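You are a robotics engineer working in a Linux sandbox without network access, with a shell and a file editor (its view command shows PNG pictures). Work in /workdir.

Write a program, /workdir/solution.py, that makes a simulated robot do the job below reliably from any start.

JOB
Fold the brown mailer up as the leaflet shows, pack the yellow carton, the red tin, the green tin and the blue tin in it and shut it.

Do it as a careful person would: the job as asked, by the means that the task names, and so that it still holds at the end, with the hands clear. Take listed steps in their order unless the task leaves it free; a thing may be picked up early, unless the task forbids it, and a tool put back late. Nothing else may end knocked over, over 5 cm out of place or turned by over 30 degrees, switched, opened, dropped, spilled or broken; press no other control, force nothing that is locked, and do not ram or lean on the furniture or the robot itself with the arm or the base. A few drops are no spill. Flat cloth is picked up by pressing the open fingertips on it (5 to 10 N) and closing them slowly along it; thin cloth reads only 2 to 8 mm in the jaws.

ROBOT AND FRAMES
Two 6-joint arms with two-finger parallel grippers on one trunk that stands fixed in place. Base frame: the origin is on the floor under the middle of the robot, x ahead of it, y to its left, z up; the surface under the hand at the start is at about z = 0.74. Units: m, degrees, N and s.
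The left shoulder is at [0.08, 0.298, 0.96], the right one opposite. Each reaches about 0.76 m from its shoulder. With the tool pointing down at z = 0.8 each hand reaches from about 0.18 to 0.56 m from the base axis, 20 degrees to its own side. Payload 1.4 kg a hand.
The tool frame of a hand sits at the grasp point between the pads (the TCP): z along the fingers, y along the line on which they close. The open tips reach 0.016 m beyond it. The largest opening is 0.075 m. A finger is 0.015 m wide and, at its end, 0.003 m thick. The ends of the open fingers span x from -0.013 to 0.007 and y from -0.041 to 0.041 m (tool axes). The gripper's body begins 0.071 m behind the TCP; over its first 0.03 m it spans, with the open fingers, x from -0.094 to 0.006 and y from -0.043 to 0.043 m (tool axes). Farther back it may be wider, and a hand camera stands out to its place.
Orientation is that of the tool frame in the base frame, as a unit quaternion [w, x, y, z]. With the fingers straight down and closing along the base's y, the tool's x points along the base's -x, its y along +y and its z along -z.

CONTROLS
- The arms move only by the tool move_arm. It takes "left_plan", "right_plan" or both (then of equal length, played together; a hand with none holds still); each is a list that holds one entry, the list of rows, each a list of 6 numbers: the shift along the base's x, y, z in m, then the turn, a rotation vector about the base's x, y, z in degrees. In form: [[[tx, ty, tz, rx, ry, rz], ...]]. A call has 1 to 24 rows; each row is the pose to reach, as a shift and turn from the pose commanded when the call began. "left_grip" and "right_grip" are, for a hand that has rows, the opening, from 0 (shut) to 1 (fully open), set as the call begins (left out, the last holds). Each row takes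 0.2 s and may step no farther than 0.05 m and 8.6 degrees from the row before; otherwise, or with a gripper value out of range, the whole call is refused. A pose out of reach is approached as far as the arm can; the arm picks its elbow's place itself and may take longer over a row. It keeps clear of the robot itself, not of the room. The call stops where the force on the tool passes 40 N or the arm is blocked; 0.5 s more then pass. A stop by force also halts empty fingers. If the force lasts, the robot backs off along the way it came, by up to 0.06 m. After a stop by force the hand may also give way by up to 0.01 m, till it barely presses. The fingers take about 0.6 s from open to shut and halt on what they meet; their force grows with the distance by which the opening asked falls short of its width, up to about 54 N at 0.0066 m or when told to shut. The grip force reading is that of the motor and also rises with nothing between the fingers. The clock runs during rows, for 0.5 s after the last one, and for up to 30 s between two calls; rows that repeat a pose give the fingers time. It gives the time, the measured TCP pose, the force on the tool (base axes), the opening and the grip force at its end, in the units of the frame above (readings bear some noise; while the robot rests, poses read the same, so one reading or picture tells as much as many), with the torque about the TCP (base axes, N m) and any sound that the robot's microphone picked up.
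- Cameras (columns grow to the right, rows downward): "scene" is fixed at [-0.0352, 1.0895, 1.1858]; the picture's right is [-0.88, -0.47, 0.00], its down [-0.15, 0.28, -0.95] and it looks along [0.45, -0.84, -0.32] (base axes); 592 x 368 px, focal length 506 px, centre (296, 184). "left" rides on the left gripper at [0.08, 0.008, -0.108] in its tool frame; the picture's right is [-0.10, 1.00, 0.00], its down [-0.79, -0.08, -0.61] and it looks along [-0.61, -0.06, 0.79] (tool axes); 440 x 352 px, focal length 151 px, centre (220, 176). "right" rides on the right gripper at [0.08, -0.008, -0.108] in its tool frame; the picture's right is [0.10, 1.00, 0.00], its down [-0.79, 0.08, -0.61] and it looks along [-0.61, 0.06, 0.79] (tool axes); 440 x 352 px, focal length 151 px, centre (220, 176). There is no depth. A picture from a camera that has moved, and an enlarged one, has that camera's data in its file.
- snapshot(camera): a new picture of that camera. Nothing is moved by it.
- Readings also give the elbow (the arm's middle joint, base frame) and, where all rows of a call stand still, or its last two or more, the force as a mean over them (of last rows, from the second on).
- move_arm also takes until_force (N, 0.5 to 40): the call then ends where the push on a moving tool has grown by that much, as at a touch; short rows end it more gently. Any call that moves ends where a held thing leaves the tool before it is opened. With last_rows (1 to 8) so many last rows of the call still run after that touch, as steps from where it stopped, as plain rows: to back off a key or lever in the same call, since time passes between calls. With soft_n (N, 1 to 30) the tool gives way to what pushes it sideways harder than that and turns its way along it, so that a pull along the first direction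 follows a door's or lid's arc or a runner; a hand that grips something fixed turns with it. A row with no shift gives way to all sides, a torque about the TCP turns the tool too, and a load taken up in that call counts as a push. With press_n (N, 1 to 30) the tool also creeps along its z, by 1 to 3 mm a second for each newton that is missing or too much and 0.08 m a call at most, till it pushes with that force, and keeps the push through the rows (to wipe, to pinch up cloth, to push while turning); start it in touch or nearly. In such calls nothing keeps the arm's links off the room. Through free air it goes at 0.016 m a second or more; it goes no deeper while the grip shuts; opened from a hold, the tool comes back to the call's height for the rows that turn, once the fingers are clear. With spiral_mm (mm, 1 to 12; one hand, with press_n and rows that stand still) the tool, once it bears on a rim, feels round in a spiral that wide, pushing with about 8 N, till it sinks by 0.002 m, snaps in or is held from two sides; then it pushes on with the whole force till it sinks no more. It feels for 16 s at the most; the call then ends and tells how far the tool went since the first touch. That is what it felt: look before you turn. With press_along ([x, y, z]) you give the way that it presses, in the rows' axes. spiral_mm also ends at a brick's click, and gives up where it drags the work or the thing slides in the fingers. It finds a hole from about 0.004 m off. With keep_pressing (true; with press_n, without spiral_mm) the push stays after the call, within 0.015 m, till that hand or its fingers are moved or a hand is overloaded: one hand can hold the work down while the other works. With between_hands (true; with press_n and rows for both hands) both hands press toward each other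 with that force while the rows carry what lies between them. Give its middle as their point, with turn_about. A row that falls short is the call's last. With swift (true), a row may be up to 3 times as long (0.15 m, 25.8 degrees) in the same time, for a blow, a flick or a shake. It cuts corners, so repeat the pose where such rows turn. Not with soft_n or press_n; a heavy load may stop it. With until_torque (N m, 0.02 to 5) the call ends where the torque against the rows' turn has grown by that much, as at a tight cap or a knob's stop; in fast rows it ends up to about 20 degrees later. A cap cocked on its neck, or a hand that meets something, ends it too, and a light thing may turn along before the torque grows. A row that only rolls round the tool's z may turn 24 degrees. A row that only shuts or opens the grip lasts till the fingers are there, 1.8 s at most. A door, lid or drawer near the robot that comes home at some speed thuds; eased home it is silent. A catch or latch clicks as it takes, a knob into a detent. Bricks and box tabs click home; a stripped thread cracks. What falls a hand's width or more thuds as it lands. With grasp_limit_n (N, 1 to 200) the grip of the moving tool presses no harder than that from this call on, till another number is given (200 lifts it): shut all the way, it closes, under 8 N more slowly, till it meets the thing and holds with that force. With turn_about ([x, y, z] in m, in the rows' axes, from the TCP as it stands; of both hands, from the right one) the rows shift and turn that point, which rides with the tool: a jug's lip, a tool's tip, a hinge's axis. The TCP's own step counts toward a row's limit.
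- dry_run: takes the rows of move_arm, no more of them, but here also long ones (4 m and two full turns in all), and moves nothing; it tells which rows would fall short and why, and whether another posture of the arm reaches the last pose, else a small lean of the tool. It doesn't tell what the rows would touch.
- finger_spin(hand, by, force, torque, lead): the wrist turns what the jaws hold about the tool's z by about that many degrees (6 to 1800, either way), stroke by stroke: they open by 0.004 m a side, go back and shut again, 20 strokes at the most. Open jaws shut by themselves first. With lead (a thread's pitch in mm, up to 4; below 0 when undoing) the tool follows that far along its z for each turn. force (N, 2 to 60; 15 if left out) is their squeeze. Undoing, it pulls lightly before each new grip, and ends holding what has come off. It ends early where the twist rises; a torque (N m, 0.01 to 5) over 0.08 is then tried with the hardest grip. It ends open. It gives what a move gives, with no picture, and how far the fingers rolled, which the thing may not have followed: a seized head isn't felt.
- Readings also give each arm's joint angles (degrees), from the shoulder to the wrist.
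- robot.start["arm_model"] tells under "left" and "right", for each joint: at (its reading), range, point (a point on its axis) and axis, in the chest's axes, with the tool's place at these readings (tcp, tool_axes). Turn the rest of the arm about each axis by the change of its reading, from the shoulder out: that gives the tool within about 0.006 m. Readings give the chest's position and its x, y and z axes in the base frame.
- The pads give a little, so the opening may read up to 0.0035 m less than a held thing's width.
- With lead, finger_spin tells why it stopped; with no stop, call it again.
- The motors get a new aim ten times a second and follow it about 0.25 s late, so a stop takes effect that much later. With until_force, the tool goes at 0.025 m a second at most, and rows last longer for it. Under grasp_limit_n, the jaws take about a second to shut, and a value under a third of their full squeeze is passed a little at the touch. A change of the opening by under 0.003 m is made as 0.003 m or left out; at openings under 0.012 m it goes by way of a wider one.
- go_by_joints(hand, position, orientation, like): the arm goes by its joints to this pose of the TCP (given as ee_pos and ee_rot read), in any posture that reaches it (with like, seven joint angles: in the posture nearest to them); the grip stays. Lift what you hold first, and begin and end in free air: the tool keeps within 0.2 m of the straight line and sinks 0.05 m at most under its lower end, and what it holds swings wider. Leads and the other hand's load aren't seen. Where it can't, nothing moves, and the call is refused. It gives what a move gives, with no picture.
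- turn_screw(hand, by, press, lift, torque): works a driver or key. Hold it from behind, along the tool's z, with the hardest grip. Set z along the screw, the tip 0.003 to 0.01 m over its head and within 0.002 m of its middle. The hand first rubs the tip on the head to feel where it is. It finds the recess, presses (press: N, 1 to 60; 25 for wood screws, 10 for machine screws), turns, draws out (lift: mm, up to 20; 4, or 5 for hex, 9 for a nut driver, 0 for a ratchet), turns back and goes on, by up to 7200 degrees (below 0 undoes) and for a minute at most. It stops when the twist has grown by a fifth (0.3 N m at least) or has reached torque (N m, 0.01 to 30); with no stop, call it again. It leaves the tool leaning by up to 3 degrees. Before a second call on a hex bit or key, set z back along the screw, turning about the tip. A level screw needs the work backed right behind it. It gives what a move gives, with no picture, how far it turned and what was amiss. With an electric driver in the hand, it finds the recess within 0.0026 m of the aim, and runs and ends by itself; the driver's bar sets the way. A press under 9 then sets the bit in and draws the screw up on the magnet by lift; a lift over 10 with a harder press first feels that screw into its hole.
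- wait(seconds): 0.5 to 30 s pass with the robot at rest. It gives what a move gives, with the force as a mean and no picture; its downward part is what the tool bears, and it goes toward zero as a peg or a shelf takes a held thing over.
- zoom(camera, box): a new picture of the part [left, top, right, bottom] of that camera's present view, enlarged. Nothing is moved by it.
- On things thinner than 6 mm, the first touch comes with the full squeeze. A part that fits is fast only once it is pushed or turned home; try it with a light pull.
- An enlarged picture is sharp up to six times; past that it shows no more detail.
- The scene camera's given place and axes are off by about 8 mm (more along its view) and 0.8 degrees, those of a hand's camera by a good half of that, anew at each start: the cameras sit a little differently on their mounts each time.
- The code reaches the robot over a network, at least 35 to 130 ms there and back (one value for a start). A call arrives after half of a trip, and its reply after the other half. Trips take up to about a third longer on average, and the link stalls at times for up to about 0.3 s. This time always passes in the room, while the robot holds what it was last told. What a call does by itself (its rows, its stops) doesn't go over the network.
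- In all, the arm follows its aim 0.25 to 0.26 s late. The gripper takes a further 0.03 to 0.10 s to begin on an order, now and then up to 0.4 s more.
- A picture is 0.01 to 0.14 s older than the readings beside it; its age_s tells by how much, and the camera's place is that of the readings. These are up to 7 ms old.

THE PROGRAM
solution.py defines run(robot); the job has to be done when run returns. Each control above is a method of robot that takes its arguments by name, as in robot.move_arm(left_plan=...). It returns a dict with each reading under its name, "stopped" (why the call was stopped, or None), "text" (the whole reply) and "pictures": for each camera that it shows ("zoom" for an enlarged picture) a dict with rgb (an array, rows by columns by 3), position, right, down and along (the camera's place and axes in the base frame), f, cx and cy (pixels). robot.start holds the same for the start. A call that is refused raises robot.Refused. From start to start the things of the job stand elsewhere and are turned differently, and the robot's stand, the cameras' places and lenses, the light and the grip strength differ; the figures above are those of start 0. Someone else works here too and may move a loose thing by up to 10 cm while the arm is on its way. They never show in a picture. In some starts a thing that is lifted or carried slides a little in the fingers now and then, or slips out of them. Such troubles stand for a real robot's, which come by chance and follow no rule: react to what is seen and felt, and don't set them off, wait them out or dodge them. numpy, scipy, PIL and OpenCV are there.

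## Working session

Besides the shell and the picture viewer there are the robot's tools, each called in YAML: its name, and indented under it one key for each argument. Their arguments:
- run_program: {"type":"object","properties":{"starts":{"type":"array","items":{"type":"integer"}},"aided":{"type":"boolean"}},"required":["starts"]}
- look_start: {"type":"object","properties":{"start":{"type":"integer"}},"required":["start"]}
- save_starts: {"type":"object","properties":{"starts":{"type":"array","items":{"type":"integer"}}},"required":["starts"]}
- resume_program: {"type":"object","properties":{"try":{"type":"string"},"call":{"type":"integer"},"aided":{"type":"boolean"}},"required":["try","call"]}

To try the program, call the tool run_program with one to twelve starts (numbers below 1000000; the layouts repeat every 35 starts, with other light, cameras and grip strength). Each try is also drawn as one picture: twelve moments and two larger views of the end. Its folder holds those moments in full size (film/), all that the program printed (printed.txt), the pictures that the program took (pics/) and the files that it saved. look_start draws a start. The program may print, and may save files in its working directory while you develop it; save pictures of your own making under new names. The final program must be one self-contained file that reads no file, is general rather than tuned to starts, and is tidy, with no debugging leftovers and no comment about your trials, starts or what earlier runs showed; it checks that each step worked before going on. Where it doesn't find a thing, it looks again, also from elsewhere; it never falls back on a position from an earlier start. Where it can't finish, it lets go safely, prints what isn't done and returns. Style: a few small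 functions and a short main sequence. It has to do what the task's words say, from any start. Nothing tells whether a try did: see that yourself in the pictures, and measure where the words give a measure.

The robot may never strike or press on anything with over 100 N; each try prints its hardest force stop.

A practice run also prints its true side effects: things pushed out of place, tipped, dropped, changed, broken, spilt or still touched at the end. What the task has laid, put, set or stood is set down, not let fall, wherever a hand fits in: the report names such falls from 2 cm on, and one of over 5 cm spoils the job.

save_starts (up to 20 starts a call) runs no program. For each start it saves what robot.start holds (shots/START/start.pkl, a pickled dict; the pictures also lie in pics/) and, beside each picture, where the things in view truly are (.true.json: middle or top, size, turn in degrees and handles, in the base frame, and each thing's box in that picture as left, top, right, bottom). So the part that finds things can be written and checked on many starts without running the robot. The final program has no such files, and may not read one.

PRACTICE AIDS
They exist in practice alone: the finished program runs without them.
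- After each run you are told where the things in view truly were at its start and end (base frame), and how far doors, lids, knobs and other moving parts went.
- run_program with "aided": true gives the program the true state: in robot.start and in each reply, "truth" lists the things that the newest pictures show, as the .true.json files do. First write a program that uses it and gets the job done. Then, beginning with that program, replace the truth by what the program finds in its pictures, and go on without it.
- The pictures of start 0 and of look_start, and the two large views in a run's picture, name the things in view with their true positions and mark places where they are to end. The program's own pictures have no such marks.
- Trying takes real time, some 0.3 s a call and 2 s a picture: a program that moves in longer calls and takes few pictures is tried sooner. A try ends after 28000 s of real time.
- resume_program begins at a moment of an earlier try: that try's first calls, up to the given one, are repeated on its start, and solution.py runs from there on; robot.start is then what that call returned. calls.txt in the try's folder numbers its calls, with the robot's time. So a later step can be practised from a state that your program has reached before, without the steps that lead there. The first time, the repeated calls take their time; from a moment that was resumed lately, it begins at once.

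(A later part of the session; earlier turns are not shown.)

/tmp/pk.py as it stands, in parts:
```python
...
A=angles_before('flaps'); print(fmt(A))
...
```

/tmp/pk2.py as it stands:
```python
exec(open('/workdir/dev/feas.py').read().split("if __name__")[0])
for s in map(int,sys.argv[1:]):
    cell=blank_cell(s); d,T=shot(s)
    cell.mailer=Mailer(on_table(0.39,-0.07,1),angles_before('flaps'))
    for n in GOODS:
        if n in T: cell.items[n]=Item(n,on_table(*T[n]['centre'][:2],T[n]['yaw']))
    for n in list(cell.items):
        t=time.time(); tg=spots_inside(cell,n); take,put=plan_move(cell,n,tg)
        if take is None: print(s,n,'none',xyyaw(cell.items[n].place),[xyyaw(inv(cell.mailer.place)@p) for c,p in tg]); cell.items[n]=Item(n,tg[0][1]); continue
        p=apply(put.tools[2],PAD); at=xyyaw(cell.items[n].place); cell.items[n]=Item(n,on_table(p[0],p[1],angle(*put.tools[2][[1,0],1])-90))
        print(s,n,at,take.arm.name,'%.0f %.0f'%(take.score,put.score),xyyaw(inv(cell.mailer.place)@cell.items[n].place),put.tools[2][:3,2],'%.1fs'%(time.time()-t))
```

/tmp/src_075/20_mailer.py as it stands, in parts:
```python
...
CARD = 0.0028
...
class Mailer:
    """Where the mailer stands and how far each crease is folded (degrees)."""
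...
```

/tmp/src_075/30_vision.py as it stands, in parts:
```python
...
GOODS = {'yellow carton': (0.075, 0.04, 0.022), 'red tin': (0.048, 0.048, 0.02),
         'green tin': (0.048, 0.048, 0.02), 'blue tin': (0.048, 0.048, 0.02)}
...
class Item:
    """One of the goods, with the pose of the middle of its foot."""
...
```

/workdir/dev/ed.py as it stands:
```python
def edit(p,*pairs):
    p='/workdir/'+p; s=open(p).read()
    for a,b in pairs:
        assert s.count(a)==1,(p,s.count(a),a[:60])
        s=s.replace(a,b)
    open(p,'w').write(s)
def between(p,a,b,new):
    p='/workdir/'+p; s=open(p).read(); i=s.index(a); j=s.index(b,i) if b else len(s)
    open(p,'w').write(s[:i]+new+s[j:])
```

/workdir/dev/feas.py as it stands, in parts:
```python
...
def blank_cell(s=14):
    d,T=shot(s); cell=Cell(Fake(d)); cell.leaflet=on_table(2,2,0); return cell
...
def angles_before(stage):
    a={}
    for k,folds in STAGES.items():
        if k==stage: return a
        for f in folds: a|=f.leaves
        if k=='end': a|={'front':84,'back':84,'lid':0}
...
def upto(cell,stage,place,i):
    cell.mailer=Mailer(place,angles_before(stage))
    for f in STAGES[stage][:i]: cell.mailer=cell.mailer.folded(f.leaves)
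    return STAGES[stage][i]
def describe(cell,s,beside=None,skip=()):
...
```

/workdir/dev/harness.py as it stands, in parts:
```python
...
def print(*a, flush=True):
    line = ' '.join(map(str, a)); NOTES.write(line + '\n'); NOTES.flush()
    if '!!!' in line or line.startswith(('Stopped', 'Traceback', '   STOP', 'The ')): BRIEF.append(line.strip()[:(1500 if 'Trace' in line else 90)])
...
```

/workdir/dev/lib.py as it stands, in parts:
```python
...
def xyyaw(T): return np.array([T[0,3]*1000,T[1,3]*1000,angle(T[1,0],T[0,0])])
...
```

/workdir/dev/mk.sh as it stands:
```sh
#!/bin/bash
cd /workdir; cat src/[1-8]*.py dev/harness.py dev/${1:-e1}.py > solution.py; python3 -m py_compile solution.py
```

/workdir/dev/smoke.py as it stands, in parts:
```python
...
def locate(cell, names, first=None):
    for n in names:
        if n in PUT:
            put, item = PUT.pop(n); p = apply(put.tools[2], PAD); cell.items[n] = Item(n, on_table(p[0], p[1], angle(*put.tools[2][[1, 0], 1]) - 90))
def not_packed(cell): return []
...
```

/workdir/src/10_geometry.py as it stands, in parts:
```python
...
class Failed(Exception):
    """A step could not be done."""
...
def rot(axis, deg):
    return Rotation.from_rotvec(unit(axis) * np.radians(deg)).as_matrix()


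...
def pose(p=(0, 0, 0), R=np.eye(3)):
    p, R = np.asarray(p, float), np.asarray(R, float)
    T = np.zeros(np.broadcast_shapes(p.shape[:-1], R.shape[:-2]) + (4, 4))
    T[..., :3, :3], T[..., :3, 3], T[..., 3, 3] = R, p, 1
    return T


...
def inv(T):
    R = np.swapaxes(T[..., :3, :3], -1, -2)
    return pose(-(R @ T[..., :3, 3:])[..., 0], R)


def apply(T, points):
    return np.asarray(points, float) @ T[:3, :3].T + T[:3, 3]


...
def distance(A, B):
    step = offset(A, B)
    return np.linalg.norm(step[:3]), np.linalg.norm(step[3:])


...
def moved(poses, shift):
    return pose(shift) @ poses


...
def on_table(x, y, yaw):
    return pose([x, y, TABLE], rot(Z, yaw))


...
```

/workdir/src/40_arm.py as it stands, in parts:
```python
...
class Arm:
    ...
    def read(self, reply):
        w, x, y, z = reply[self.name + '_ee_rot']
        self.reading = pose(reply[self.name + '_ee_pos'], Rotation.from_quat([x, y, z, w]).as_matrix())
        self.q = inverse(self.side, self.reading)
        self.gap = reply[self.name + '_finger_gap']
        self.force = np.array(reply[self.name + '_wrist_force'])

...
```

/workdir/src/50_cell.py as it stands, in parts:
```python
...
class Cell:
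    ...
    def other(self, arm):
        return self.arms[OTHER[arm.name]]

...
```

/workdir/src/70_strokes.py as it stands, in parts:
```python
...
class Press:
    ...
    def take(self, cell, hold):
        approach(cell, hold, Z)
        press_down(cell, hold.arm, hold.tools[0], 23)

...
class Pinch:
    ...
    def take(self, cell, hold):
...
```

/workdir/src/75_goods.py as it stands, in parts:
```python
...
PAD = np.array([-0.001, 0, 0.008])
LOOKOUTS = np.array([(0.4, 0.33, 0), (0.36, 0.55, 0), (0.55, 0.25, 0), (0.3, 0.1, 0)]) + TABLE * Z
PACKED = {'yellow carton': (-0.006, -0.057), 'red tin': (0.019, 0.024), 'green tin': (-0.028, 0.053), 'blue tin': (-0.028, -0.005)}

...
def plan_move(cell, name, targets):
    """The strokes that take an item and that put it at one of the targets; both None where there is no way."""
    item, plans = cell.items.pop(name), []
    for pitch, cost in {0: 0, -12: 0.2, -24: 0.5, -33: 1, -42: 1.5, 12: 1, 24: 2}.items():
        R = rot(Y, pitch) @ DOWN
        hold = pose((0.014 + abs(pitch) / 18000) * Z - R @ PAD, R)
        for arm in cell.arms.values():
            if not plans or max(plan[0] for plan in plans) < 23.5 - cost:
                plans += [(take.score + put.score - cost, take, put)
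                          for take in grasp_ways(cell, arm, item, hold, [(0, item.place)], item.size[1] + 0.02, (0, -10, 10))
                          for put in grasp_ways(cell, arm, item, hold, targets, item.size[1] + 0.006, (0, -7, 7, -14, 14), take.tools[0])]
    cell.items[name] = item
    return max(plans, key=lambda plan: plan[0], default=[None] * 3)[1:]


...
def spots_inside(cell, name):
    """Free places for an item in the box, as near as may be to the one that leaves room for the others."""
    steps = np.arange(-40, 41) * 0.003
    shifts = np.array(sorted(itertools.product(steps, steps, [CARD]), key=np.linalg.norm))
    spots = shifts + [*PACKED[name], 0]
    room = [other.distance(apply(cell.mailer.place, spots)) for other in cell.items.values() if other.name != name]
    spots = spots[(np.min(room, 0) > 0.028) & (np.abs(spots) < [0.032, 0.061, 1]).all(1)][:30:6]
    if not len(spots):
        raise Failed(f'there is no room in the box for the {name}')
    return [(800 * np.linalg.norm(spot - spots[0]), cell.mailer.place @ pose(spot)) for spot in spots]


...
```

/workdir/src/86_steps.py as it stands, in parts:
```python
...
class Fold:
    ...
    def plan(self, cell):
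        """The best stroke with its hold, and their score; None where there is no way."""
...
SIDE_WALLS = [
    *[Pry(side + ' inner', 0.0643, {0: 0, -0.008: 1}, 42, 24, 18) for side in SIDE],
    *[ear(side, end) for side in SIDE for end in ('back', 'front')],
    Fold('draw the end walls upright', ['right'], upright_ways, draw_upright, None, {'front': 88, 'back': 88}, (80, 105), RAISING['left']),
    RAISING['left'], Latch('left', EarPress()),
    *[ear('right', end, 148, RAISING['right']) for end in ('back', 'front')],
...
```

```bash
cd /workdir && grep -h -E "move |plan |located|packed|inspect" runs/074_start7/notes.txt | tail -32 | cut -c1-200; ls runs | tail -30
```

```text
   [1202] inspect<bring [ 389.7 -106.4    1. ] err [1.7 3.6 1. ] n735 s0.003 
   [1234] inspect<bring [389.5 -44.5   0.3] err [0.5 4.5 1.3] n717 s0.004 
   [1267] inspect<bring [391.1 -35.7   0.8] err [0.1 3.3 0.8] n758 s0.004 
   [1298] inspect<do [391.2 -35.5   0.8] err [0.2 3.5 0.8] n759 s0.004 back=90
   [1330] inspect<do [391.3 -35.4   0.8] err [0.3 4.6 0.8] n824 s0.004 front=86 RFE=80(85) RBE=83(87)
   [1366] inspect<do [391.6 -34.1   0.6] err [0.6 4.9 0.6] n690 s0.005 LO=48(48) LT=48(49) LI=22(22) RFE=78(85)
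   [1410] inspect<do [391.6 -35.6   0.5] err [0.6 3.4 0.5] n941 s0.004 LFE=81(90) LO=92 LT=100(93) LI=87 RFE=76(85)
   [1453] inspect<do [392.8 -33.9   0. ] err [0.8 5.1 1. ] n764 s0.004 RFE=75(87) RO=48(48) RT=38(43) RI=28(25)
   [1497] inspect<do [394.1 -33.4   0.2] err [1.1 4.6 1.2] n886 s0.003 RBE=86(90) RO=90(90) RT=76(94) RI=90(86)
== 1497 move yellow carton [ 379.4 -599.7   44.9] -> [396.3 -89.4   0.2]  (real 2205, waited 1732)
   plan right 12 8 [ 0.4  0.4 -0.8] [ 0.5 -0.2 -0.8]
   [1502] located yellow carton [ 380.6 -597.1   45.8] err [14.6  4.9] z 0.751 tilt 0
   [1520] located yellow carton [ 532.9 -226.9    4.1] err [5.9 8.1] z 0.751 tilt 0
   plan right 12 8 [ 0.5  0.  -0.8] [ 0.5 -0.2 -0.8]
   [1523] located yellow carton [ 535.  -228.9    5.7] err [8.  6.1] z 0.751 tilt 0
   [1540] located yellow carton [393.4 -86.9   0.9] err [2.4 4.1] z 0.754 tilt 0
== 1540 move red tin [298.5 399.6  -4.8] -> [371.9  18.5   0.2]  (real 2254, waited 1778)
   plan left 12 8 [ 0.1  0.2 -1. ] [ 0.2  0.2 -0.9]
   [1544] located red tin [300.  401.4   5.6] err [-9.   5.4] z 0.750 tilt 0
   [1561] located red tin [371.2  17.1  -0.4] err [-1.8  3.1] z 0.753 tilt 0
== 1561 move green tin [418.4 438.5  -1.5] -> [423.   -2.3   0.2]  (real 2280, waited 1804)
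   plan left 12 7 [ 0.7 -0.  -0.7] [ 0.7  0.  -0.7]
   [1565] located green tin [421.2 440.1   3.8] err [-6.8  7.1] z 0.750 tilt 0
   [1583] located green tin [418.3  -3.   -5. ] err [-1.7  5. ] z 0.753 tilt 0
== 1583 move blue tin [ 300.1 -525.3    1.6] -> [381.1 -38.5   0.2]  (real 2303, waited 1826)
   plan right 12 1 [ 0.4  0.  -0.9] [ 0.3  0.3 -0.9]
   [1587] located blue tin [ 300.  -521.    -6.9] err [11.  2.] z 0.750 tilt 0
   [1606] located blue tin [382.5 -39.5   1.5] err [2.5 4.5] z 0.753 tilt 0
   [1611] inspect<pack [393.9 -33.   -1.4] err [0.9 3.  0.6] n833 s0.019 RT=90(94)
   [1657] inspect<do [393.8 -37.5  -1.7] err [1.8 0.5 1.3] n903 s0.020 LW=97(101) RI=90(86)
   [1698] inspect<do [394.7 -35.5  -1.5] err [0.7 2.5 1.5] n921 s0.020 LW=98(101) RW=90(92) RI=90(86)
   [1735] inspect<do [396.8 -36.   -0.9] err [1.8 2.  1.1] n1049 s0.022 lid=0(-2) tuck=62(60) LW=97(101)
074_start0
074_start14
074_start2
074_start6
074_start7
074_start8
075_start0
075_start1
075_start10
075_start14
075_start2
075_start3
075_start4
075_start5
075_start6
075_start7
075_start8
075_start9
076_start0
076_start1
076_start11
076_start12
076_start13
076_start15
076_start16
076_start2
076_start3
076_start5
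076_start7
076_start8
```

```bash
cd /workdir && cat > /tmp/e.py <<'E'
exec(open('dev/ed.py').read())
edit('src/75_goods.py',
("'green tin': (-0.028, 0.053), 'blue tin': (-0.028, -0.005)}", "'green tin': (-0.028, -0.007), 'blue tin': (-0.027, 0.054)}"),
("[0.032, 0.061, 1]", "[0.032, 0.064, 1]"))
edit('dev/smoke.py',("p = apply(put.tools[2], PAD); cell","p = apply(put.tools[2], PAD) - [0, 0.008 * put.tools[2][2, 1] * np.sign(put.tools[2][1, 1]), 0]; OUT.append(f'put {put.score:.0f}'); cell"))
E
python3 /tmp/e.py;  python3 /tmp/pk2.py 0 3 7 12; (V=1 python3 dev/smoke.py 0 7 > /tmp/s1.txt 2>&1 &  V=1 python3 dev/smoke.py 3 12 > /tmp/s2.txt 2>&1; wait); cat /tmp/s1.txt /tmp/s2.txt
```

```text
0 yellow carton none [201. -98.   2.] [array([ -6., -57.,   0.]), array([ -9., -54.,   0.]), array([ -0., -57.,   0.]), array([ -3., -51.,   0.]), array([ -0., -51.,   0.])]
0 red tin [266. 393.  20.] left 12 12 [19. 24.  0.] [ 0.67  0.01 -0.74] 0.3s
0 green tin [445. 396. -23.] left 12 1 [-28.     3.26   0.  ] [ 0.21 -0.23 -0.95] 1.0s
0 blue tin none [ 204. -244.   75.] [array([-27.,  57.,   0.]), array([-21.,  60.,   0.])]
3 yellow carton [ 407. -295.  -52.] right 10 8 [ -6.  -52.7   0. ] [ 0.41 -0.21 -0.89] 0.2s
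3 red tin [297. 311. -78.] left 12 11 [19. 24.  0.] [ 0.67  0.01 -0.74] 0.6s
3 green tin [390. 312. 101.] left 12 0 [-31.     9.26   0.  ] [ 0.21 -0.23 -0.95] 1.0s
3 blue tin none [ 498. -206.  -96.] [array([-27.,  63.,   0.])]
7 yellow carton none [ 206. -376.  113.] [array([ -6., -57.,   0.]), array([ -9., -54.,   0.]), array([ -0., -57.,   0.]), array([ -3., -51.,   0.]), array([ -0., -51.,   0.])]
7 red tin [ 274.  206. -175.] right 12 12 [19. 24.  0.] [ 0.67  0.01 -0.74] 0.6s
7 green tin [ 417.  220. -131.] left 12 -0 [-28.     3.26   0.  ] [ 0.21 -0.23 -0.95] 1.2s
7 blue tin [ 289. -523.   92.] right 12 -7 [-20.47  58.02  15.  ] [ 0.36  0.22 -0.91] 0.7s
12 yellow carton [ 453. -303.   -6.] right 12 8 [ -6.  -52.7   0. ] [ 0.41 -0.21 -0.89] 0.2s
12 red tin [269. 283. -12.] right 12 12 [19. 24.  0.] [ 0.67  0.01 -0.74] 0.6s
12 green tin [454. 360. 133.] left 12 -1 [-26.86   0.27 -15.  ] [ 0.34 -0.31 -0.89] 1.0s
12 blue tin [ 249. -343.   82.] right 12 -5 [-26.47  58.02  15.  ] [ 0.36  0.22 -0.91] 0.9s
0 749 calls 95 s: bring[ 390. -100.  -42.], put 12, put 12, purw r4, puf r11, fufw l6/9, ll r12/7, fubw r12/5, srw r10/5, bring[390. -70.   1.], puli l5, puri r5, tilbe l7/5, tilfe l9/4, tirbe r7/3, tirfe r9/2, dewu r12, rls l-3/1, rols l-3/-1, tirbe r9/4, tirfe r8/1, rrs r-3/2, rors r-3/4, put 8, put 7, put 1, put -5, bring[390. -70.   1.], flw l11/5, frw r12/5, ft l10/2, bring[360. -30. -40.], sl r10
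Stopped, as there is no room in the box for the blue tin. Not done: packing it, shutting it.
7 647 calls 102 s: bring[ 390. -140.  -50.], NUDGE, put 12, purw r6, puf r11, fufw l9/10, ll r10/7, fubw r12/2, srw r6/4, bring[ 375. -150.    1.], puli r5, puri r5, tilbe l-0/2, tilfe l9/4, tirbe r6/4, tirfe r9/4, dewu r12, rls l-3/-2, rols l-1/-1, tirbe r9/1, tirfe r9/1, rrs r-4/-1, rors r-3/4, put 8, put 7, put 2, BACKOFF there is no room in the box for the blue tin
Stopped, as there is no room in the box for the blue tin. Not done: packing it, shutting it.
3 636 calls 86 s: bring[ 390. -100.  -42.], put 12, put 12, purw r4, puf r11, fufw l6/9, ll r12/7, fubw r12/5, srw r10/5, bring[390. -70.   1.], puli l5, puri r5, tilbe l6/5, tilfe l9/4, tirbe r7/3, tirfe r9/2, dewu r12, rls l-3/1, rols l-3/-1, tirbe r9/4, tirfe r8/1, rrs r-3/2, rors r-3/4, put 8, put 7, put 3, BACKOFF there is no room in the box for the blue tin
Stopped, as there is no room in the box for the blue tin. Not done: packing it, shutting it.
12 609 calls 82 s: bring[ 390. -100.  -42.], put 12, put 12, purw r4, puf r11, fufw l6/9, ll r12/7, fubw r12/5, srw r10/5, bring[390. -70.   1.], puli l5, puri r5, tilbe l7/5, tilfe l9/4, tirbe r7/3, tirfe r9/2, dewu r12, rls l-3/1, rols l-3/-1, tirbe r9/4, tirfe r8/1, rrs r-3/2, rors r-3/4, put 8, put 7, put 2, BACKOFF there is no room in the box for the blue tin
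```

```bash
cd /workdir && cat > /tmp/e.py <<'E'
exec(open('dev/ed.py').read())
between('src/75_goods.py',"PACKED = ","\n\n\ndef ring","PACKED = {'yellow carton': (0.02, -0.036), 'red tin': (0.017, 0.048), 'green tin': (-0.03, -0.052), 'blue tin': (-0.029, 0.011)}")
between('src/75_goods.py',"def spots_inside","def not_packed",'''def spots_inside(cell, name):
    """Free places for an item in the box, as near as may be to the one that leaves room for the others."""
    steps, (length, width, _) = np.arange(-40, 41) * 0.003, GOODS[name]
    spots = np.array(sorted(itertools.product(steps, steps, [CARD]), key=np.linalg.norm)) + [*PACKED[name], 0]
    ends = spots + np.array([1, -1])[:, None, None] * (length - width) / 2 * Y
    room = [other.distance(apply(cell.mailer.place, ends)) for other in cell.items.values() if other.name != name]
    spots = spots[((np.min(room, 0) > width / 2 + 0.003) & (np.abs(ends) < [0.034, 0.062, 1]).all(-1)).all(0)][:30:6]
    if not len(spots):
        raise Failed(f'there is no room in the box for the {name}')
    return [(1200 * np.linalg.norm(spot - spots[0]), cell.mailer.place @ pose(spot, rot(Z, 90))) for spot in spots]


''')
E
python3 /tmp/e.py; cat > /tmp/pk3.py <<'E'
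exec(open('/workdir/dev/feas.py').read().split("if __name__")[0])
rng=np.random.default_rng(int(sys.argv[1]))
for s in range(12):
    cell=blank_cell(14); P=(rng.uniform(0.372,0.408),rng.uniform(-0.15,-0.03),rng.uniform(-8,9)); A=angles_before('flaps')|{'lid':rng.uniform(-5,6),'left wing':rng.uniform(-3,8),'right wing':rng.uniform(-8,8)}
    cell.mailer=Mailer(on_table(*P),A); out=[]
    for n in GOODS:
        side=rng.choice([-1,1]); cell.items[n]=Item(n,on_table(rng.uniform(0.27,0.48),side*rng.uniform(0.3,0.52)-0.08,rng.uniform(0,180)))
    for n in list(cell.items):
        tg=spots_inside(cell,n); take,put=plan_move(cell,n,tg)
        if take is None: out.append(f'{n[0]} NONE'); cell.items[n]=Item(n,tg[0][1]); continue
        p=apply(put.tools[2],PAD); i=np.argmin([np.linalg.norm(t[1][:2,3]-p[:2]) for t in tg]); 
        cell.items[n]=Item(n,moved(tg[i][1],np.r_[rng.normal(0,0.0025,2),0]))
        out.append(f'{n[0]} {take.arm.name[0]} {take.score:3.0f} {put.score:3.0f} {xyyaw(inv(cell.mailer.place)@tg[i][1])[:2].round()}')
    print('%.3f %.3f %3.0f lid %2.0f'%(*P,A['lid']),*out,sep=' | ',flush=True)
E
python3 /tmp/pk3.py 1 > /tmp/a.txt & python3 /tmp/pk3.py 2; wait; cat /tmp/a.txt
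```

```text
0.381 -0.114   6 lid -4 | y l  12   6 [ 17. -33.] | r r  12   7 [14. 51.] | g l  12   6 [-30. -52.] | b l  12   5 [-29.  11.]
0.376 -0.137  -5 lid  5 | y NONE | r l  12   4 [14. 51.] | g r  12   1 [-30. -52.] | b l  12   4 [-29.  11.]
0.386 -0.033   2 lid  3 | y l   3   4 [ 17. -33.] | r r  12   5 [14. 51.] | g r  12   1 [-30. -52.] | b r  12   4 [-29.  11.]
0.390 -0.036  -6 lid  5 | y NONE | r l  12   3 [17. 48.] | g r  12  -0 [-30. -52.] | b l  12   4 [-29.  11.]
0.391 -0.117  -5 lid  6 | y NONE | r l  12   3 [17. 48.] | g r  12   1 [-33. -49.] | b r  12   3 [-29.  11.]
0.379 -0.054  -5 lid -4 | y l  12   7 [ 17. -33.] | r l  12   8 [14. 51.] | g l  12   6 [-33. -52.] | b r  12   7 [-32.  11.]
0.396 -0.121   5 lid -3 | y NONE | r l  12   8 [14. 51.] | g l  12   3 [-30. -52.] | b r  12   6 [-29.  11.]
0.392 -0.126   9 lid -2 | y NONE | r r   8   7 [14. 51.] | g l  12  -1 [-30. -52.] | b r  12   6 [-29.  11.]
0.407 -0.057   5 lid  3 | y l   4   7 [ 17. -33.] | r l  12   8 [14. 51.] | g r  12  -1 [-33. -52.] | b l  12   7 [-32.  11.]
0.395 -0.067   1 lid -2 | y l  12   6 [ 17. -33.] | r r  12   8 [14. 51.] | g l  12   7 [-33. -49.] | b l  12   4 [-29.  11.]
0.395 -0.106   5 lid -5 | y l  12   6 [ 17. -33.] | r r  12   8 [17. 48.] | g r  12   8 [-33. -49.] | b l  12   5 [-29.  11.]
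0.393 -0.131   8 lid -3 | y NONE | r l  12   8 [14. 51.] | g r  12   6 [-30. -52.] | b r  12   6 [-29.  11.]
0.382 -0.115  -6 lid  3 | y NONE | r r   9   7 [14. 51.] | g r  12   1 [-30. -52.] | b r  12   4 [-29.  11.]
0.386 -0.109   7 lid -0 | y r  12   3 [ 17. -33.] | r l  12   8 [14. 51.] | g r  12   2 [-30. -52.] | b r  12   4 [-29.  11.]
0.378 -0.117   1 lid  1 | y l  12   7 [ 17. -33.] | r l   4   8 [14. 51.] | g l  12   5 [-33. -52.] | b l  12   8 [-32.  11.]Traceback (most recent call last):
  File "/tmp/pk3.py", line 9, in <module>
    tg=spots_inside(cell,n); take,put=plan_move(cell,n,tg)
  File "<string>", line 199, in spots_inside
Failed: there is no room in the box for the blue tin
```

```bash
cd /workdir && cat > /tmp/e.py <<'E'
exec(open('dev/ed.py').read())
between('src/75_goods.py',"PACKED = ","\n\n\ndef ring","PACKED = {'yellow carton': (-0.008, -0.058), 'red tin': (0.02, 0.025), 'green tin': (-0.027, 0.055), 'blue tin': (-0.027, -0.004)}")
edit('src/75_goods.py',("(length - width) / 2 * Y","(length - width) / 2 * X"),("pose(spot, rot(Z, 90)))","pose(spot))"),("width / 2 + 0.003","width / 2 + 0.002"),
("hold, targets, item.size[1] + 0.006, (0","hold, targets, item.size[1], (0"))
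E
python3 /tmp/e.py; python3 /tmp/pk3.py 1 > /tmp/a.txt & python3 /tmp/pk3.py 2; wait; cat /tmp/a.txt
```

```text
0.381 -0.114   6 lid -4 | y l  12   7 [-11. -55.] | r r  12  12 [20. 25.] | g l  12   4 [-27.  55.] | b l  12   3 [-27.  -4.]
0.376 -0.137  -5 lid  5 | y NONE | r l  12   7 [17. 28.] | g r  12   1 [-30.  58.] | b l  12   5 [-27.  -4.]
0.386 -0.033   2 lid  3 | y NONE | r r  12   6 [20. 25.] | g r  12   3 [-27.  55.] | b r  12   5 [-27.  -4.]
0.374 -0.114   8 lid  4 | y r  12   8 [-11. -55.] | r r  12   6 [20. 25.] | g r  12   3 [-27.  55.] | b r  12   4 [-27.  -4.]
0.392 -0.058  -7 lid -3 | y NONE | r l  12  12 [20. 25.] | g r  12   5 [-27.  55.] | b r  12   5 [-27.  -4.]
0.398 -0.127   1 lid -2 | y r   5   8 [-11. -55.] | r l  12  12 [20. 25.] | g r  12   6 [-27.  55.] | b l  12   3 [-27.  -4.]
0.392 -0.035   4 lid  3 | y r  12   8 [-11. -55.] | r r  12   8 [20. 25.] | g l  12   3 [-27.  55.] | b l  12   6 [-27.  -4.]
0.398 -0.122  -7 lid  3 | y l  12   8 [-11. -55.] | r r  12   7 [20. 25.] | g r  12   3 [-27.  55.] | b r  12  -0 [-27.  -4.]
0.388 -0.078   9 lid  6 | y l  12   8 [-11. -55.] | r l  12   4 [17. 28.] | g r  12   0 [-30.  58.] | b r  12   2 [-27.  -4.]
0.381 -0.131  -5 lid -2 | y l  12   8 [-11. -55.] | r r  12  12 [20. 25.] | g r  12   5 [-27.  55.] | b r  12   3 [-27.  -4.]
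0.374 -0.087  -4 lid -0 | y r  12   7 [-11. -55.] | r r  12  12 [20. 25.] | g r  12   5 [-27.  55.] | b r  12  -1 [-27.  -1.]
0.405 -0.040   0 lid  2 | y l  12   7 [-11. -55.] | r r  12   9 [20. 25.] | g l  12   4 [-27.  55.] | b r  12  -0 [-27.  -1.]
0.390 -0.036  -6 lid  5 | y NONE | r l  12   5 [17. 28.] | g r  12   3 [-27.  55.] | b l  12   6 [-27.  -4.]
0.391 -0.117  -5 lid  6 | y r   3   8 [-11. -55.] | r l  12   4 [17. 28.] | g r  12   1 [-30.  55.] | b r  12   3 [-27.  -4.]
0.379 -0.140   7 lid  4 | y l   7   7 [-11. -55.] | r r  12   4 [20. 25.] | g l  12   3 [-27.  55.] | b l  12   3 [-27.  -4.]
0.400 -0.125   6 lid -4 | y r  12   8 [-11. -55.] | r r  12  11 [20. 25.] | g l  12   3 [-27.  55.] | b r  12   3 [-27.  -4.]
0.381 -0.141  -4 lid  3 | y r   1   8 [-11. -55.] | r r  12   7 [20. 25.] | g l  12   3 [-27.  55.] | b r  12   3 [-27.  -4.]
0.397 -0.090  -7 lid  0 | y l   7   8 [-11. -55.] | r l  12  11 [20. 25.] | g r  12   5 [-27.  55.] | b r  12   4 [-27.  -4.]
0.386 -0.037  -5 lid  6 | y l  12   8 [-11. -55.] | r l  12   5 [17. 28.] | g l  12   3 [-27.  55.] | b r  12  -1 [-27.  -4.]
0.388 -0.105   0 lid -4 | y r   1   8 [-11. -55.] | r r  12  11 [20. 25.] | g r  12   5 [-27.  55.] | b l  12   3 [-27.  -4.]
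0.390 -0.133   4 lid -2 | y r  12   8 [-11. -55.] | r r  11  12 [20. 25.] | g r  12   4 [-27.  55.] | b l  12   3 [-30.  -1.]
0.373 -0.098   4 lid -3 | y r  12   8 [-11. -55.] | r r  12  12 [20. 25.] | g l  12   3 [-27.  55.] | b l  12   1 [-27.  -4.]
0.389 -0.139   3 lid  2 | y l  12   7 [-11. -55.] | r r  12  11 [20. 25.] | g r  12   3 [-27.  55.] | b l  12   1 [-27.  -4.]
0.374 -0.104   2 lid  2 | y l  12   8 [-11. -55.] | r r  12  10 [20. 25.] | g l  12   4 [-27.  55.] | b l  12   4 [-27.  -4.]
```

```bash
cd /workdir && cat > /tmp/pk4.py <<'E'
exec(open('/workdir/dev/feas.py').read().split("if __name__")[0])
cell=blank_cell(14); cell.mailer=Mailer(on_table(0.39,-0.07,0),angles_before('flaps')|{'lid':3}); n='yellow carton'
cell.items['red tin']=Item('red tin',on_table(0.5,0.7,0))
for x,y in eval(sys.argv[1]):
    out=[]
    for yaw in range(0,180,15):
        cell.items[n]=Item(n,on_table(x,y,yaw)); take,put=plan_move(cell,n,spots_inside(cell,n)[:1])
        out.append('  --  ' if take is None else f'{take.arm.name[0]}{take.score:2.0f}/{put.score:2.0f}')
    print(x,y,*out,flush=True)
E
python3 /tmp/pk4.py "[(0.28,0.3),(0.38,0.3),(0.48,0.3),(0.3,0.5),(0.42,0.5)]" > /tmp/a.txt & python3 /tmp/pk4.py "[(0.28,-0.35),(0.38,-0.35),(0.48,-0.35),(0.3,-0.58),(0.42,-0.58)]"; wait; cat /tmp/a.txt; grep -n "JOINT_RANGE =" -A3 src/10_geometry.py; grep -n "def joint_room" -A12 src/10_geometry.py
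```

```text
0.28 -0.35   --     --     --     --   r12/ 8 r11/ 7 r12/ 8 r12/ 8 r10/ 8   --     --     --  
0.38 -0.35 r12/ 8 r12/ 8 r12/ 8 r12/ 8 r12/ 8 r12/ 7 r12/ 6 r12/ 8 r12/ 8 r12/ 8 r12/ 8 r12/ 8
0.48 -0.35 r12/ 8 r12/ 8 r12/ 8 r12/ 8 r12/ 8 r12/ 8 r10/ 7   --   r12/ 8 r12/ 8 r12/ 8 r12/ 8
0.3 -0.58 r12/ 8 r12/ 8 r12/ 8 r12/ 8 r12/ 8 r12/ 8 r12/ 8 r12/ 8 r12/ 8 r10/ 8 r12/ 8 r12/ 8
0.42 -0.58 r12/ 8 r12/ 8 r12/ 8 r12/ 7 r12/ 8 r12/ 8 r12/ 8 r12/ 8 r12/ 8 r12/ 8 r12/ 8 r12/ 8
0.28 0.3   --     --     --     --   l10/ 8 l12/ 8 l10/ 8 l12/ 7 l10/ 7   --     --     --  
0.38 0.3 l12/ 8 l12/ 8 l12/ 8 l12/ 8 l12/ 8 l12/ 8 l12/ 8 l12/ 7 l12/ 7 l12/ 8 l12/ 8 l12/ 8
0.48 0.3 l12/ 8 l12/ 8 l12/ 8 l12/ 8 l12/ 8 l12/ 8 l12/ 8 l12/ 7 l12/ 8 l12/ 8 l12/ 8 l12/ 8
0.3 0.5 l12/ 8   --     --   l10/ 5 l12/ 8 l12/ 8 l12/ 8 l12/ 8 l12/ 8 l12/ 7 l12/ 7 l12/ 8
0.42 0.5 l12/ 8 l12/ 8 l12/ 8 l12/ 8 l12/ 8 l12/ 8 l12/ 8 l12/ 8 l12/ 8 l12/ 7 l12/ 8 l12/ 8
136:JOINT_RANGE = np.array([[-148, 173], [-88, 118], [37, 175], [-88, 88], [2, 178], [-118, 118]], float)
137-
138-
139-def arm_plane(side, swing):
176:def joint_room(q):
177-    """Degrees left to the nearest joint limit, or till the hand's camera meets the shoulder."""
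178-    tool, joints = forward(1, q)
179-    camera = np.linalg.norm((tool @ [0.09, 0, -0.12, 1])[..., :3] - joints[..., 0, :], axis=-1)
180-    return np.minimum(np.minimum(q - JOINT_RANGE[:, 0], JOINT_RANGE[:, 1] - q).min(-1), 300 * (camera - 0.065))
```

```bash
cd /workdir && cat > /tmp/f.py <<'E'
exec(open('/workdir/dev/feas.py').read().split("if __name__")[0])
cell=blank_cell()
for P in ((0.39,-0.07,1),(0.375,-0.07,1),(0.405,-0.07,1)):
  print(P)
  for i,f in enumerate(SIDE_WALLS):
    if isinstance(f,(Raise,Latch)):
        upto(cell,'side',on_table(*P),i); p=f.plan(cell)
        if p is None: print(f.what,None); continue
        print(f.what,end=': '); side=p[1].arm.name
        describe(cell,p[1],skip=[side+' '+x for x in('inner','outer','top','front ear','back ear')]); print('   hold %.1f'%p[2].score)
E
python3 /tmp/f.py | cut -c1-260 & V=1 python3 dev/smoke.py 3; wait
```

```text
(0.39, -0.07, 1)
raise the left side: left score 3.2 reach 34 gap 0 tip [-25.   243.4    5.43] z [-0.   -0.81 -0.59] x [-1.  0.  0.] 
    q [ -4.  47. 115.  22.  36.  -4.] [ 43.  26. 112.  18.  98.  40.] [('base', (9,)), ('front', (9,)), ('back', (9,)), ('lid', (9,))]
   hold 0.7
roll over the left side: left score -0.6 reach 47 gap 0.075 tip [-19.41 156.59  77.4 ] z [ 0.19 -0.62 -0.76] x [-0.97  0.   -0.24] 
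    q [ 18.  21. 127.   6.  59.  22.] [ 42.  40. 101.  29.  99.  42.] [('left wing', (np.float64(7.9), 3, 23)), ('base', (9,)), ('front', (9,)), ('back', (9,))]
   hold 3.3
raise the right side: right score 3.5 reach 26 gap 0 tip [ -25.   -243.4     5.43] z [-0.    0.81 -0.59] x [-1. -0. -0.] 
    q [-24.  60.  89.  62.  43. -39.] [ 21.  16. 126.  19.  86.  19.] [('base', (9,)), ('front', (9,)), ('back', (9,)), ('lid', (9,))]
   hold 1.8
roll over the right side: right score -0.6 reach 38 gap 0.075 tip [ -19.41 -156.59   77.4 ] z [ 0.19  0.62 -0.76] x [-0.97 -0.   -0.24] 
    q [ -7.  23. 121.  28.  51. -10.] [ 23.  28. 123.  16.  95.  21.] [('tuck', (np.float64(5.0), 9, 82)), ('right wing', (np.float64(7.5), 9, 82)), ('lid', (np.float64(8.1), 9, 82)), ('base', (9,))]
   hold 2.1
(0.375, -0.07, 1)
raise the left side: left score 3.2 reach 34 gap 0 tip [-25.   243.4    5.43] z [-0.   -0.81 -0.59] x [-1.  0.  0.] 
    q [ -4.  45. 119.  20.  36.  -5.] [ 45.  24. 115.  17.  99.  42.] [('base', (9,)), ('front', (9,)), ('back', (9,)), ('lid', (9,))]
   hold 0.7
roll over the left side: left score -0.6 reach 44 gap 0.075 tip [-19.41 156.59  77.4 ] z [ 0.19 -0.62 -0.76] x [-0.97  0.   -0.24] 
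    q [ 19.  18. 130.   5.  59.  23.] [ 43.  38. 104.  27. 100.  44.] [('left wing', (np.float64(7.9), 3, 23)), ('base', (9,)), ('front', (9,)), ('back', (9,))]
   hold 3.3
raise the right side: right score 3.5 reach 28 gap 0 tip [ -25.   -243.4     5.43] z [-0.    0.81 -0.59] x [-1. -0. -0.] 
    q [-25.  58.  93.  60.  44. -40.] [ 22.  13. 129.  18.  87.  20.] [('base', (9,)), ('front', (9,)), ('back', (9,)), ('lid', (9,))]
   hold 1.2
roll over the right side: right score -0.6 reach 34 gap 0.075 tip [ -19.41 -156.59   77.4 ] z [ 0.19  0.62 -0.76] x [-0.97 -0.   -0.24] 
    q [ -7.  20. 125.  27.  50. -10.] [ 24.  26. 127.  15.  95.  23.] [('tuck', (np.float64(5.3), 9, 82)), ('right wing', (np.float64(7.7), 9, 82)), ('lid', (np.float64(8.4), 9, 82)), ('base', (9,))]
   hold 2.1
(0.405, -0.07, 1)
raise the left side: left score 3.2 reach 34 gap 0 tip [-25.   243.4    5.43] z [-0.   -0.81 -0.59] x [-1.  0.  0.] 
    q [ -3.  49. 111.  24.  36.  -4.] [ 41.  28. 109.  19.  97.  39.] [('base', (9,)), ('front', (9,)), ('back', (9,)), ('lid', (9,))]
   hold 0.7
roll over the left side: left score -0.6 reach 51 gap 0.075 tip [-19.41 156.59  77.4 ] z [ 0.19 -0.62 -0.76] x [-0.97  0.   -0.24] 
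    q [ 17.  23. 123.   8.  58.  21.] [41. 42. 97. 30. 99. 41.] [('left wing', (np.float64(7.9), 3, 23)), ('base', (9,)), ('front', (9,)), ('back', (9,))]
   hold 3.9
raise the right side: right score 4.0 reach 24 gap 0 tip [ -25.   -243.4     5.43] z [-0.    0.81 -0.59] x [-1. -0. -0.] 
    q [-23.  62.  84.  64.  43. -38.] [ 21.  15. 129.  12.  88.  18.] [('base', (9,)), ('front', (9,)), ('back', (9,)), ('lid', (9,))]
   hold 2.0
roll over the right side: right score -0.6 reach 42 gap 0.075 tip [ -19.41 -156.59   77.4 ] z [ 0.19  0.62 -0.76] x [-0.97 -0.   -0.24] 
    q [ -7.  25. 117.  29.  51. -10.] [ 22.  30. 120.  17.  95.  21.] [('tuck', (np.float64(4.7), 9, 82)), ('right wing', (np.float64(7.4), 9, 82)), ('lid', (np.float64(7.9), 9, 82)), ('base', (9,))]
   hold 2.1
3 768 calls 94 s: bring[ 390. -100.  -42.], put 12, put 12, purw r4, puf r11, fufw l6/9, ll r12/7, fubw r12/5, srw r10/5, bring[390. -70.   1.], puli l5, puri r5, tilbe l6/5, tilfe l9/4, tirbe r7/3, tirfe r9/2, dewu r12, rls l-3/1, rols l-3/-1, tirbe r9/4, tirfe r8/1, rrs r-3/2, rors r-3/4, put 8, put 8, put 3, put 0, bring[390. -70.   1.], flw l11/5, frw r12/5, ft l10/2, bring[360. -30. -40.], sl r10
```

```bash
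cd /workdir && dev/mk.sh peeky && rm -rf /tmp/src_077 && cp -r src /tmp/src_077 && (nohup python3 dev/smoke.py 1 2 4 5 6 7 8 9 10 11 13 14 15 16 17 18 19 > /tmp/smoke_all.txt 2>&1 &) ; echo ok
```

```text
ok
```

run_program:
  starts: [0,1,2,3,5,7,8,11,12,13,15,16]
  aided: true

```text
start 0: the program ran to its end; ended at 2011 s after 1237 calls; force stops 0; side effects: none; picture: runs/077_start0/film.png
truly, at the start (base frame, m): brown mailer middle [0.394, 0.09, 0.741], turned -101.0 degrees; yellow carton middle [0.201, -0.098, 0.751], turned 2.0 degrees; brown mailer inside top [0.398, 0.089, 0.743], turned -101.0 degrees; red tin middle [0.266, 0.393, 0.75], turned 20.0 degrees; green tin middle [0.445, 0.396, 0.75], turned -23.0 degrees; blue tin middle [0.204, -0.244, 0.75], turned 75.0 degrees; brown mailer right front ear middle [0.277, -0.018, 0.741], turned to -0.0 degrees (shut 90.0, open 0.0); brown mailer left wall top middle [0.427, 0.259, 0.741], turned to 0.0 degrees (shut 90.0, open 0.0); brown mailer left inner wall middle [0.434, 0.293, 0.741], turned to 0.0 degrees (shut 90.0, open 0.0); brown mailer left outer wall middle [0.42, 0.224, 0.741], turned to 0.0 degrees (shut 90.0, open 0.0); brown mailer left front ear middle [0.325, 0.234, 0.741], turned to -0.0 degrees (shut 90.0, open 0.0); brown mailer right outer wall middle [0.369, -0.044, 0.741], turned to 0.0 degrees (shut 90.0, open 0.0); brown mailer right wall top middle [0.362, -0.079, 0.741], turned to 0.0 degrees (shut 90.0, open 0.0); brown mailer right inner wall middle [0.355, -0.113, 0.741], turned to 0.0 degrees (shut 90.0, open 0.0); brown mailer front wall middle [0.3, 0.108, 0.741], turned to 0.0 degrees (shut 90.0, open 0.0); brown mailer left back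 ear middle [0.512, 0.198, 0.741], turned to 0.0 degrees (shut 90.0, open 0.0)
truly, at the end (base frame, m): brown mailer middle [0.398, -0.101, 0.741], turned -91.0 degrees; yellow carton middle [0.459, -0.519, 0.751], turned -136.0 degrees; brown mailer inside top [0.402, -0.101, 0.743], turned -91.0 degrees; red tin middle [0.266, 0.393, 0.75], turned 20.0 degrees; green tin middle [0.445, 0.396, 0.75], turned -23.0 degrees; blue tin middle [0.342, -0.517, 0.75], turned -28.0 degrees; brown mailer right inner wall middle [0.394, -0.306, 0.752], turned to 18.6 degrees (shut 90.0, open 0.0); brown mailer right lid wing middle [0.465, -0.218, 0.87], turned to 2.2 degrees (shut 90.0, open 0.0); brown mailer right wall top middle [0.395, -0.272, 0.742], turned to 0.3 degrees (shut 90.0, open 0.0); brown mailer right front ear middle [0.361, -0.201, 0.772], turned to 86.9 degrees (shut 90.0, open 0.0); brown mailer right outer wall middle [0.396, -0.237, 0.742], turned to 0.1 degrees (shut 90.0, open 0.0); brown mailer right back ear middle [0.433, -0.201, 0.774], turned to 90.2 degrees (shut 90.0, open 0.0); brown mailer left wall top middle [0.4, 0.043, 0.796], turned to 43.9 degrees (shut 90.0, open 0.0); brown mailer tuck flap middle [0.472, -0.102, 0.96], turned to -0.7 degrees (shut 90.0, open 0.0); brown mailer front wall middle [0.335, -0.1, 0.774], turned to 91.0 degrees (shut 90.0, open 0.0); brown mailer left inner wall middle [0.4, 0.011, 0.806], turned to 71.4 degrees (shut 90.0, open 0.0)
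truly, parts that move: brown mailer right front ear turns from 90 (shut) to 0 (open) degrees: -0 at the start, -24.2 to 146.3 on the way, 86.9 at the end; brown mailer left wall top turns from 90 (shut) to 0 (open) degrees: 0 at the start, -0.4 to 77.7 on the way, 43.9 at the end; brown mailer left inner wall turns from 90 (shut) to 0 (open) degrees: 0 at the start, 0 to 122.5 on the way, 71.4 at the end; brown mailer left outer wall turns from 90 (shut) to 0 (open) degrees: 0 at the start, -0.2 to 90.8 on the way, 51.7 at the end; brown mailer left front ear turns from 90 (shut) to 0 (open) degrees: -0 at the start, -45.6 to 149.9 on the way, 89.1 at the end; brown mailer right outer wall turns from 90 (shut) to 0 (open) degrees: 0 at the start, -0.2 to 1.4 on the way, 0.1 at the end; brown mailer right wall top turns from 90 (shut) to 0 (open) degrees: 0 at the start, -0.1 to 8 on the way, 0.3 at the end; brown mailer right inner wall turns from 90 (shut) to 0 (open) degrees: 0 at the start, -0.4 to 44.4 on the way, 18.6 at the end
STOP 1060 stopped in row 2 (left hand): the held thing left the tool; the commanded pose i
!!! NOT DONE roll over the left side 1084
STOP 1150 stopped in row 2 (left hand): the held thing left the tool; the commanded pose i
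!!! NOT DONE roll over the left side 1177
STOP 1211 stopped in row 2 (left hand): the held thing left the tool; the commanded pose i
!!! NOT DONE roll over the left side 1235
Stopped, as the hands did not manage to roll over the left side. Not done: folding the mai
!!! back_off 1235 Failed('the hands did not manage to roll over the left side')
end 1237 real 1591 cpu 135

start 1: the program ran to its end; ended at 2346 s after 1385 calls; force stops 4, the hardest at 42 N; side effects: none; picture: runs/077_start1/film.png
truly, at the start (base frame, m): brown mailer middle [0.426, 0.153, 0.741], turned -103.0 degrees; yellow carton middle [0.611, -0.138, 0.751], turned -60.0 degrees; brown mailer inside top [0.43, 0.152, 0.743], turned -103.0 degrees; red tin middle [0.585, 0.323, 0.75], turned -95.0 degrees; green tin middle [0.581, 0.423, 0.75], turned -136.0 degrees; blue tin middle [0.497, -0.311, 0.75], turned -94.0 degrees; brown mailer front wall middle [0.332, 0.176, 0.741], turned to 0.0 degrees (shut 90.0, open 0.0); brown mailer right front ear middle [0.303, 0.05, 0.741], turned to -0.0 degrees (shut 90.0, open 0.0); brown mailer left front ear middle [0.363, 0.3, 0.741], turned to -0.0 degrees (shut 90.0, open 0.0); brown mailer right outer wall middle [0.394, 0.021, 0.741], turned to 0.0 degrees (shut 90.0, open 0.0); brown mailer left outer wall middle [0.457, 0.286, 0.741], turned to 0.0 degrees (shut 90.0, open 0.0); brown mailer right wall top middle [0.386, -0.014, 0.741], turned to 0.0 degrees (shut 90.0, open 0.0); brown mailer left wall top middle [0.465, 0.32, 0.741], turned to 0.0 degrees (shut 90.0, open 0.0); brown mailer back wall middle [0.52, 0.131, 0.741], turned to -0.0 degrees (shut 90.0, open 0.0); brown mailer right inner wall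 middle [0.378, -0.048, 0.741], turned to 0.0 degrees (shut 90.0, open 0.0); brown mailer left inner wall middle [0.474, 0.355, 0.741], turned to 0.0 degrees (shut 90.0, open 0.0)
truly, at the end (base frame, m): brown mailer middle [0.398, -0.112, 0.741], turned -90.0 degrees; yellow carton middle [0.381, -0.52, 0.751], turned -91.0 degrees; brown mailer inside top [0.402, -0.112, 0.743], turned -90.0 degrees; red tin middle [0.43, 0.477, 0.75], turned -88.0 degrees; green tin middle [0.581, 0.423, 0.75], turned -136.0 degrees; blue tin middle [0.38, -0.641, 0.75], turned 150.0 degrees; brown mailer right inner wall middle [0.398, -0.318, 0.752], turned to 17.5 degrees (shut 90.0, open 0.0); brown mailer right lid wing middle [0.467, -0.228, 0.87], turned to -0.8 degrees (shut 90.0, open 0.0); brown mailer right front ear middle [0.363, -0.214, 0.772], turned to 87.0 degrees (shut 90.0, open 0.0); brown mailer right wall top middle [0.398, -0.284, 0.742], turned to 0.5 degrees (shut 90.0, open 0.0); brown mailer right outer wall middle [0.398, -0.248, 0.742], turned to 0.2 degrees (shut 90.0, open 0.0); brown mailer right back ear middle [0.434, -0.212, 0.774], turned to 90.1 degrees (shut 90.0, open 0.0); brown mailer tuck flap middle [0.471, -0.112, 0.96], turned to -0.9 degrees (shut 90.0, open 0.0); brown mailer left wall top middle [0.397, 0.032, 0.796], turned to 33.7 degrees (shut 90.0, open 0.0); brown mailer front wall middle [0.335, -0.112, 0.774], turned to 91.7 degrees (shut 90.0, open 0.0); brown mailer lid middle [0.466, -0.112, 0.869], turned to -0.9 degrees (shut 90.0, open 0.0)
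truly, parts that move: brown mailer front wall turns from 90 (shut) to 0 (open) degrees: 0 at the start, 0 to 152.6 on the way, 91.7 at the end; brown mailer right front ear turns from 90 (shut) to 0 (open) degrees: -0 at the start, -27.4 to 146.6 on the way, 87 at the end; brown mailer left front ear turns from 90 (shut) to 0 (open) degrees: -0 at the start, -50.7 to 148.2 on the way, 88.4 at the end; brown mailer right outer wall turns from 90 (shut) to 0 (open) degrees: 0 at the start, -0.2 to 1.9 on the way, 0.2 at the end; brown mailer left outer wall turns from 90 (shut) to 0 (open) degrees: 0 at the start, -0.2 to 90.7 on the way, 51.6 at the end; brown mailer right wall top turns from 90 (shut) to 0 (open) degrees: 0 at the start, -0.2 to 10.7 on the way, 0.5 at the end; brown mailer left wall top turns from 90 (shut) to 0 (open) degrees: 0 at the start, -2.5 to 95.6 on the way, 33.7 at the end; brown mailer back wall turns from 90 (shut) to 0 (open) degrees: -0 at the start, -0.3 to 147.9 on the way, 88.2 at the end
!!! withdraw left Failed('a hand bumped into something')
!!! NOT DONE roll over the left side 1252
!!! NOT DONE roll over the left side 1339
STOP 1371 stopped in row 2 (left hand): the force on the tool passed its limit at 42 N (th
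!!! withdraw left Failed('a hand bumped into something')
!!! NOT DONE roll over the left side 1383
Stopped, as the hands did not manage to roll over the left side. Not done: folding the mai
!!! back_off 1383 Failed('the hands did not manage to roll over the left side')
end 1385 real 1725 cpu 153

start 2: the program ran to its end; ended at 2037 s after 1292 calls; force stops 3, the hardest at 50 N; side effects: mailer left side is still touched; mailer left inner is still touched; picture: runs/077_start2/film.png
truly, at the start (base frame, m): brown mailer middle [0.309, -0.028, 0.741], turned -98.0 degrees; yellow carton middle [0.377, -0.406, 0.751], turned -22.0 degrees; brown mailer inside top [0.313, -0.029, 0.743], turned -98.0 degrees; red tin middle [0.398, 0.273, 0.75], turned -35.0 degrees; green tin middle [0.448, 0.178, 0.75], turned -97.0 degrees; blue tin middle [0.259, -0.339, 0.75], turned -143.0 degrees; brown mailer left outer wall middle [0.328, 0.106, 0.741], turned to 0.0 degrees (shut 90.0, open 0.0); brown mailer left wall top middle [0.334, 0.142, 0.741], turned to 0.0 degrees (shut 90.0, open 0.0); brown mailer left inner wall middle [0.339, 0.177, 0.741], turned to 0.0 degrees (shut 90.0, open 0.0); brown mailer left front ear middle [0.233, 0.113, 0.741], turned to -0.0 degrees (shut 90.0, open 0.0); brown mailer left back ear middle [0.422, 0.086, 0.741], turned to 0.0 degrees (shut 90.0, open 0.0); brown mailer right wall top middle [0.284, -0.198, 0.741], turned to 0.0 degrees (shut 90.0, open 0.0); brown mailer right inner wall middle [0.279, -0.233, 0.741], turned to 0.0 degrees (shut 90.0, open 0.0); brown mailer right outer wall middle [0.289, -0.163, 0.741], turned to 0.0 degrees (shut 90.0, open 0.0); brown mailer right back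 ear middle [0.385, -0.169, 0.741], turned to 0.0 degrees (shut 90.0, open 0.0); brown mailer front wall middle [0.214, -0.014, 0.741], turned to 0.0 degrees (shut 90.0, open 0.0)
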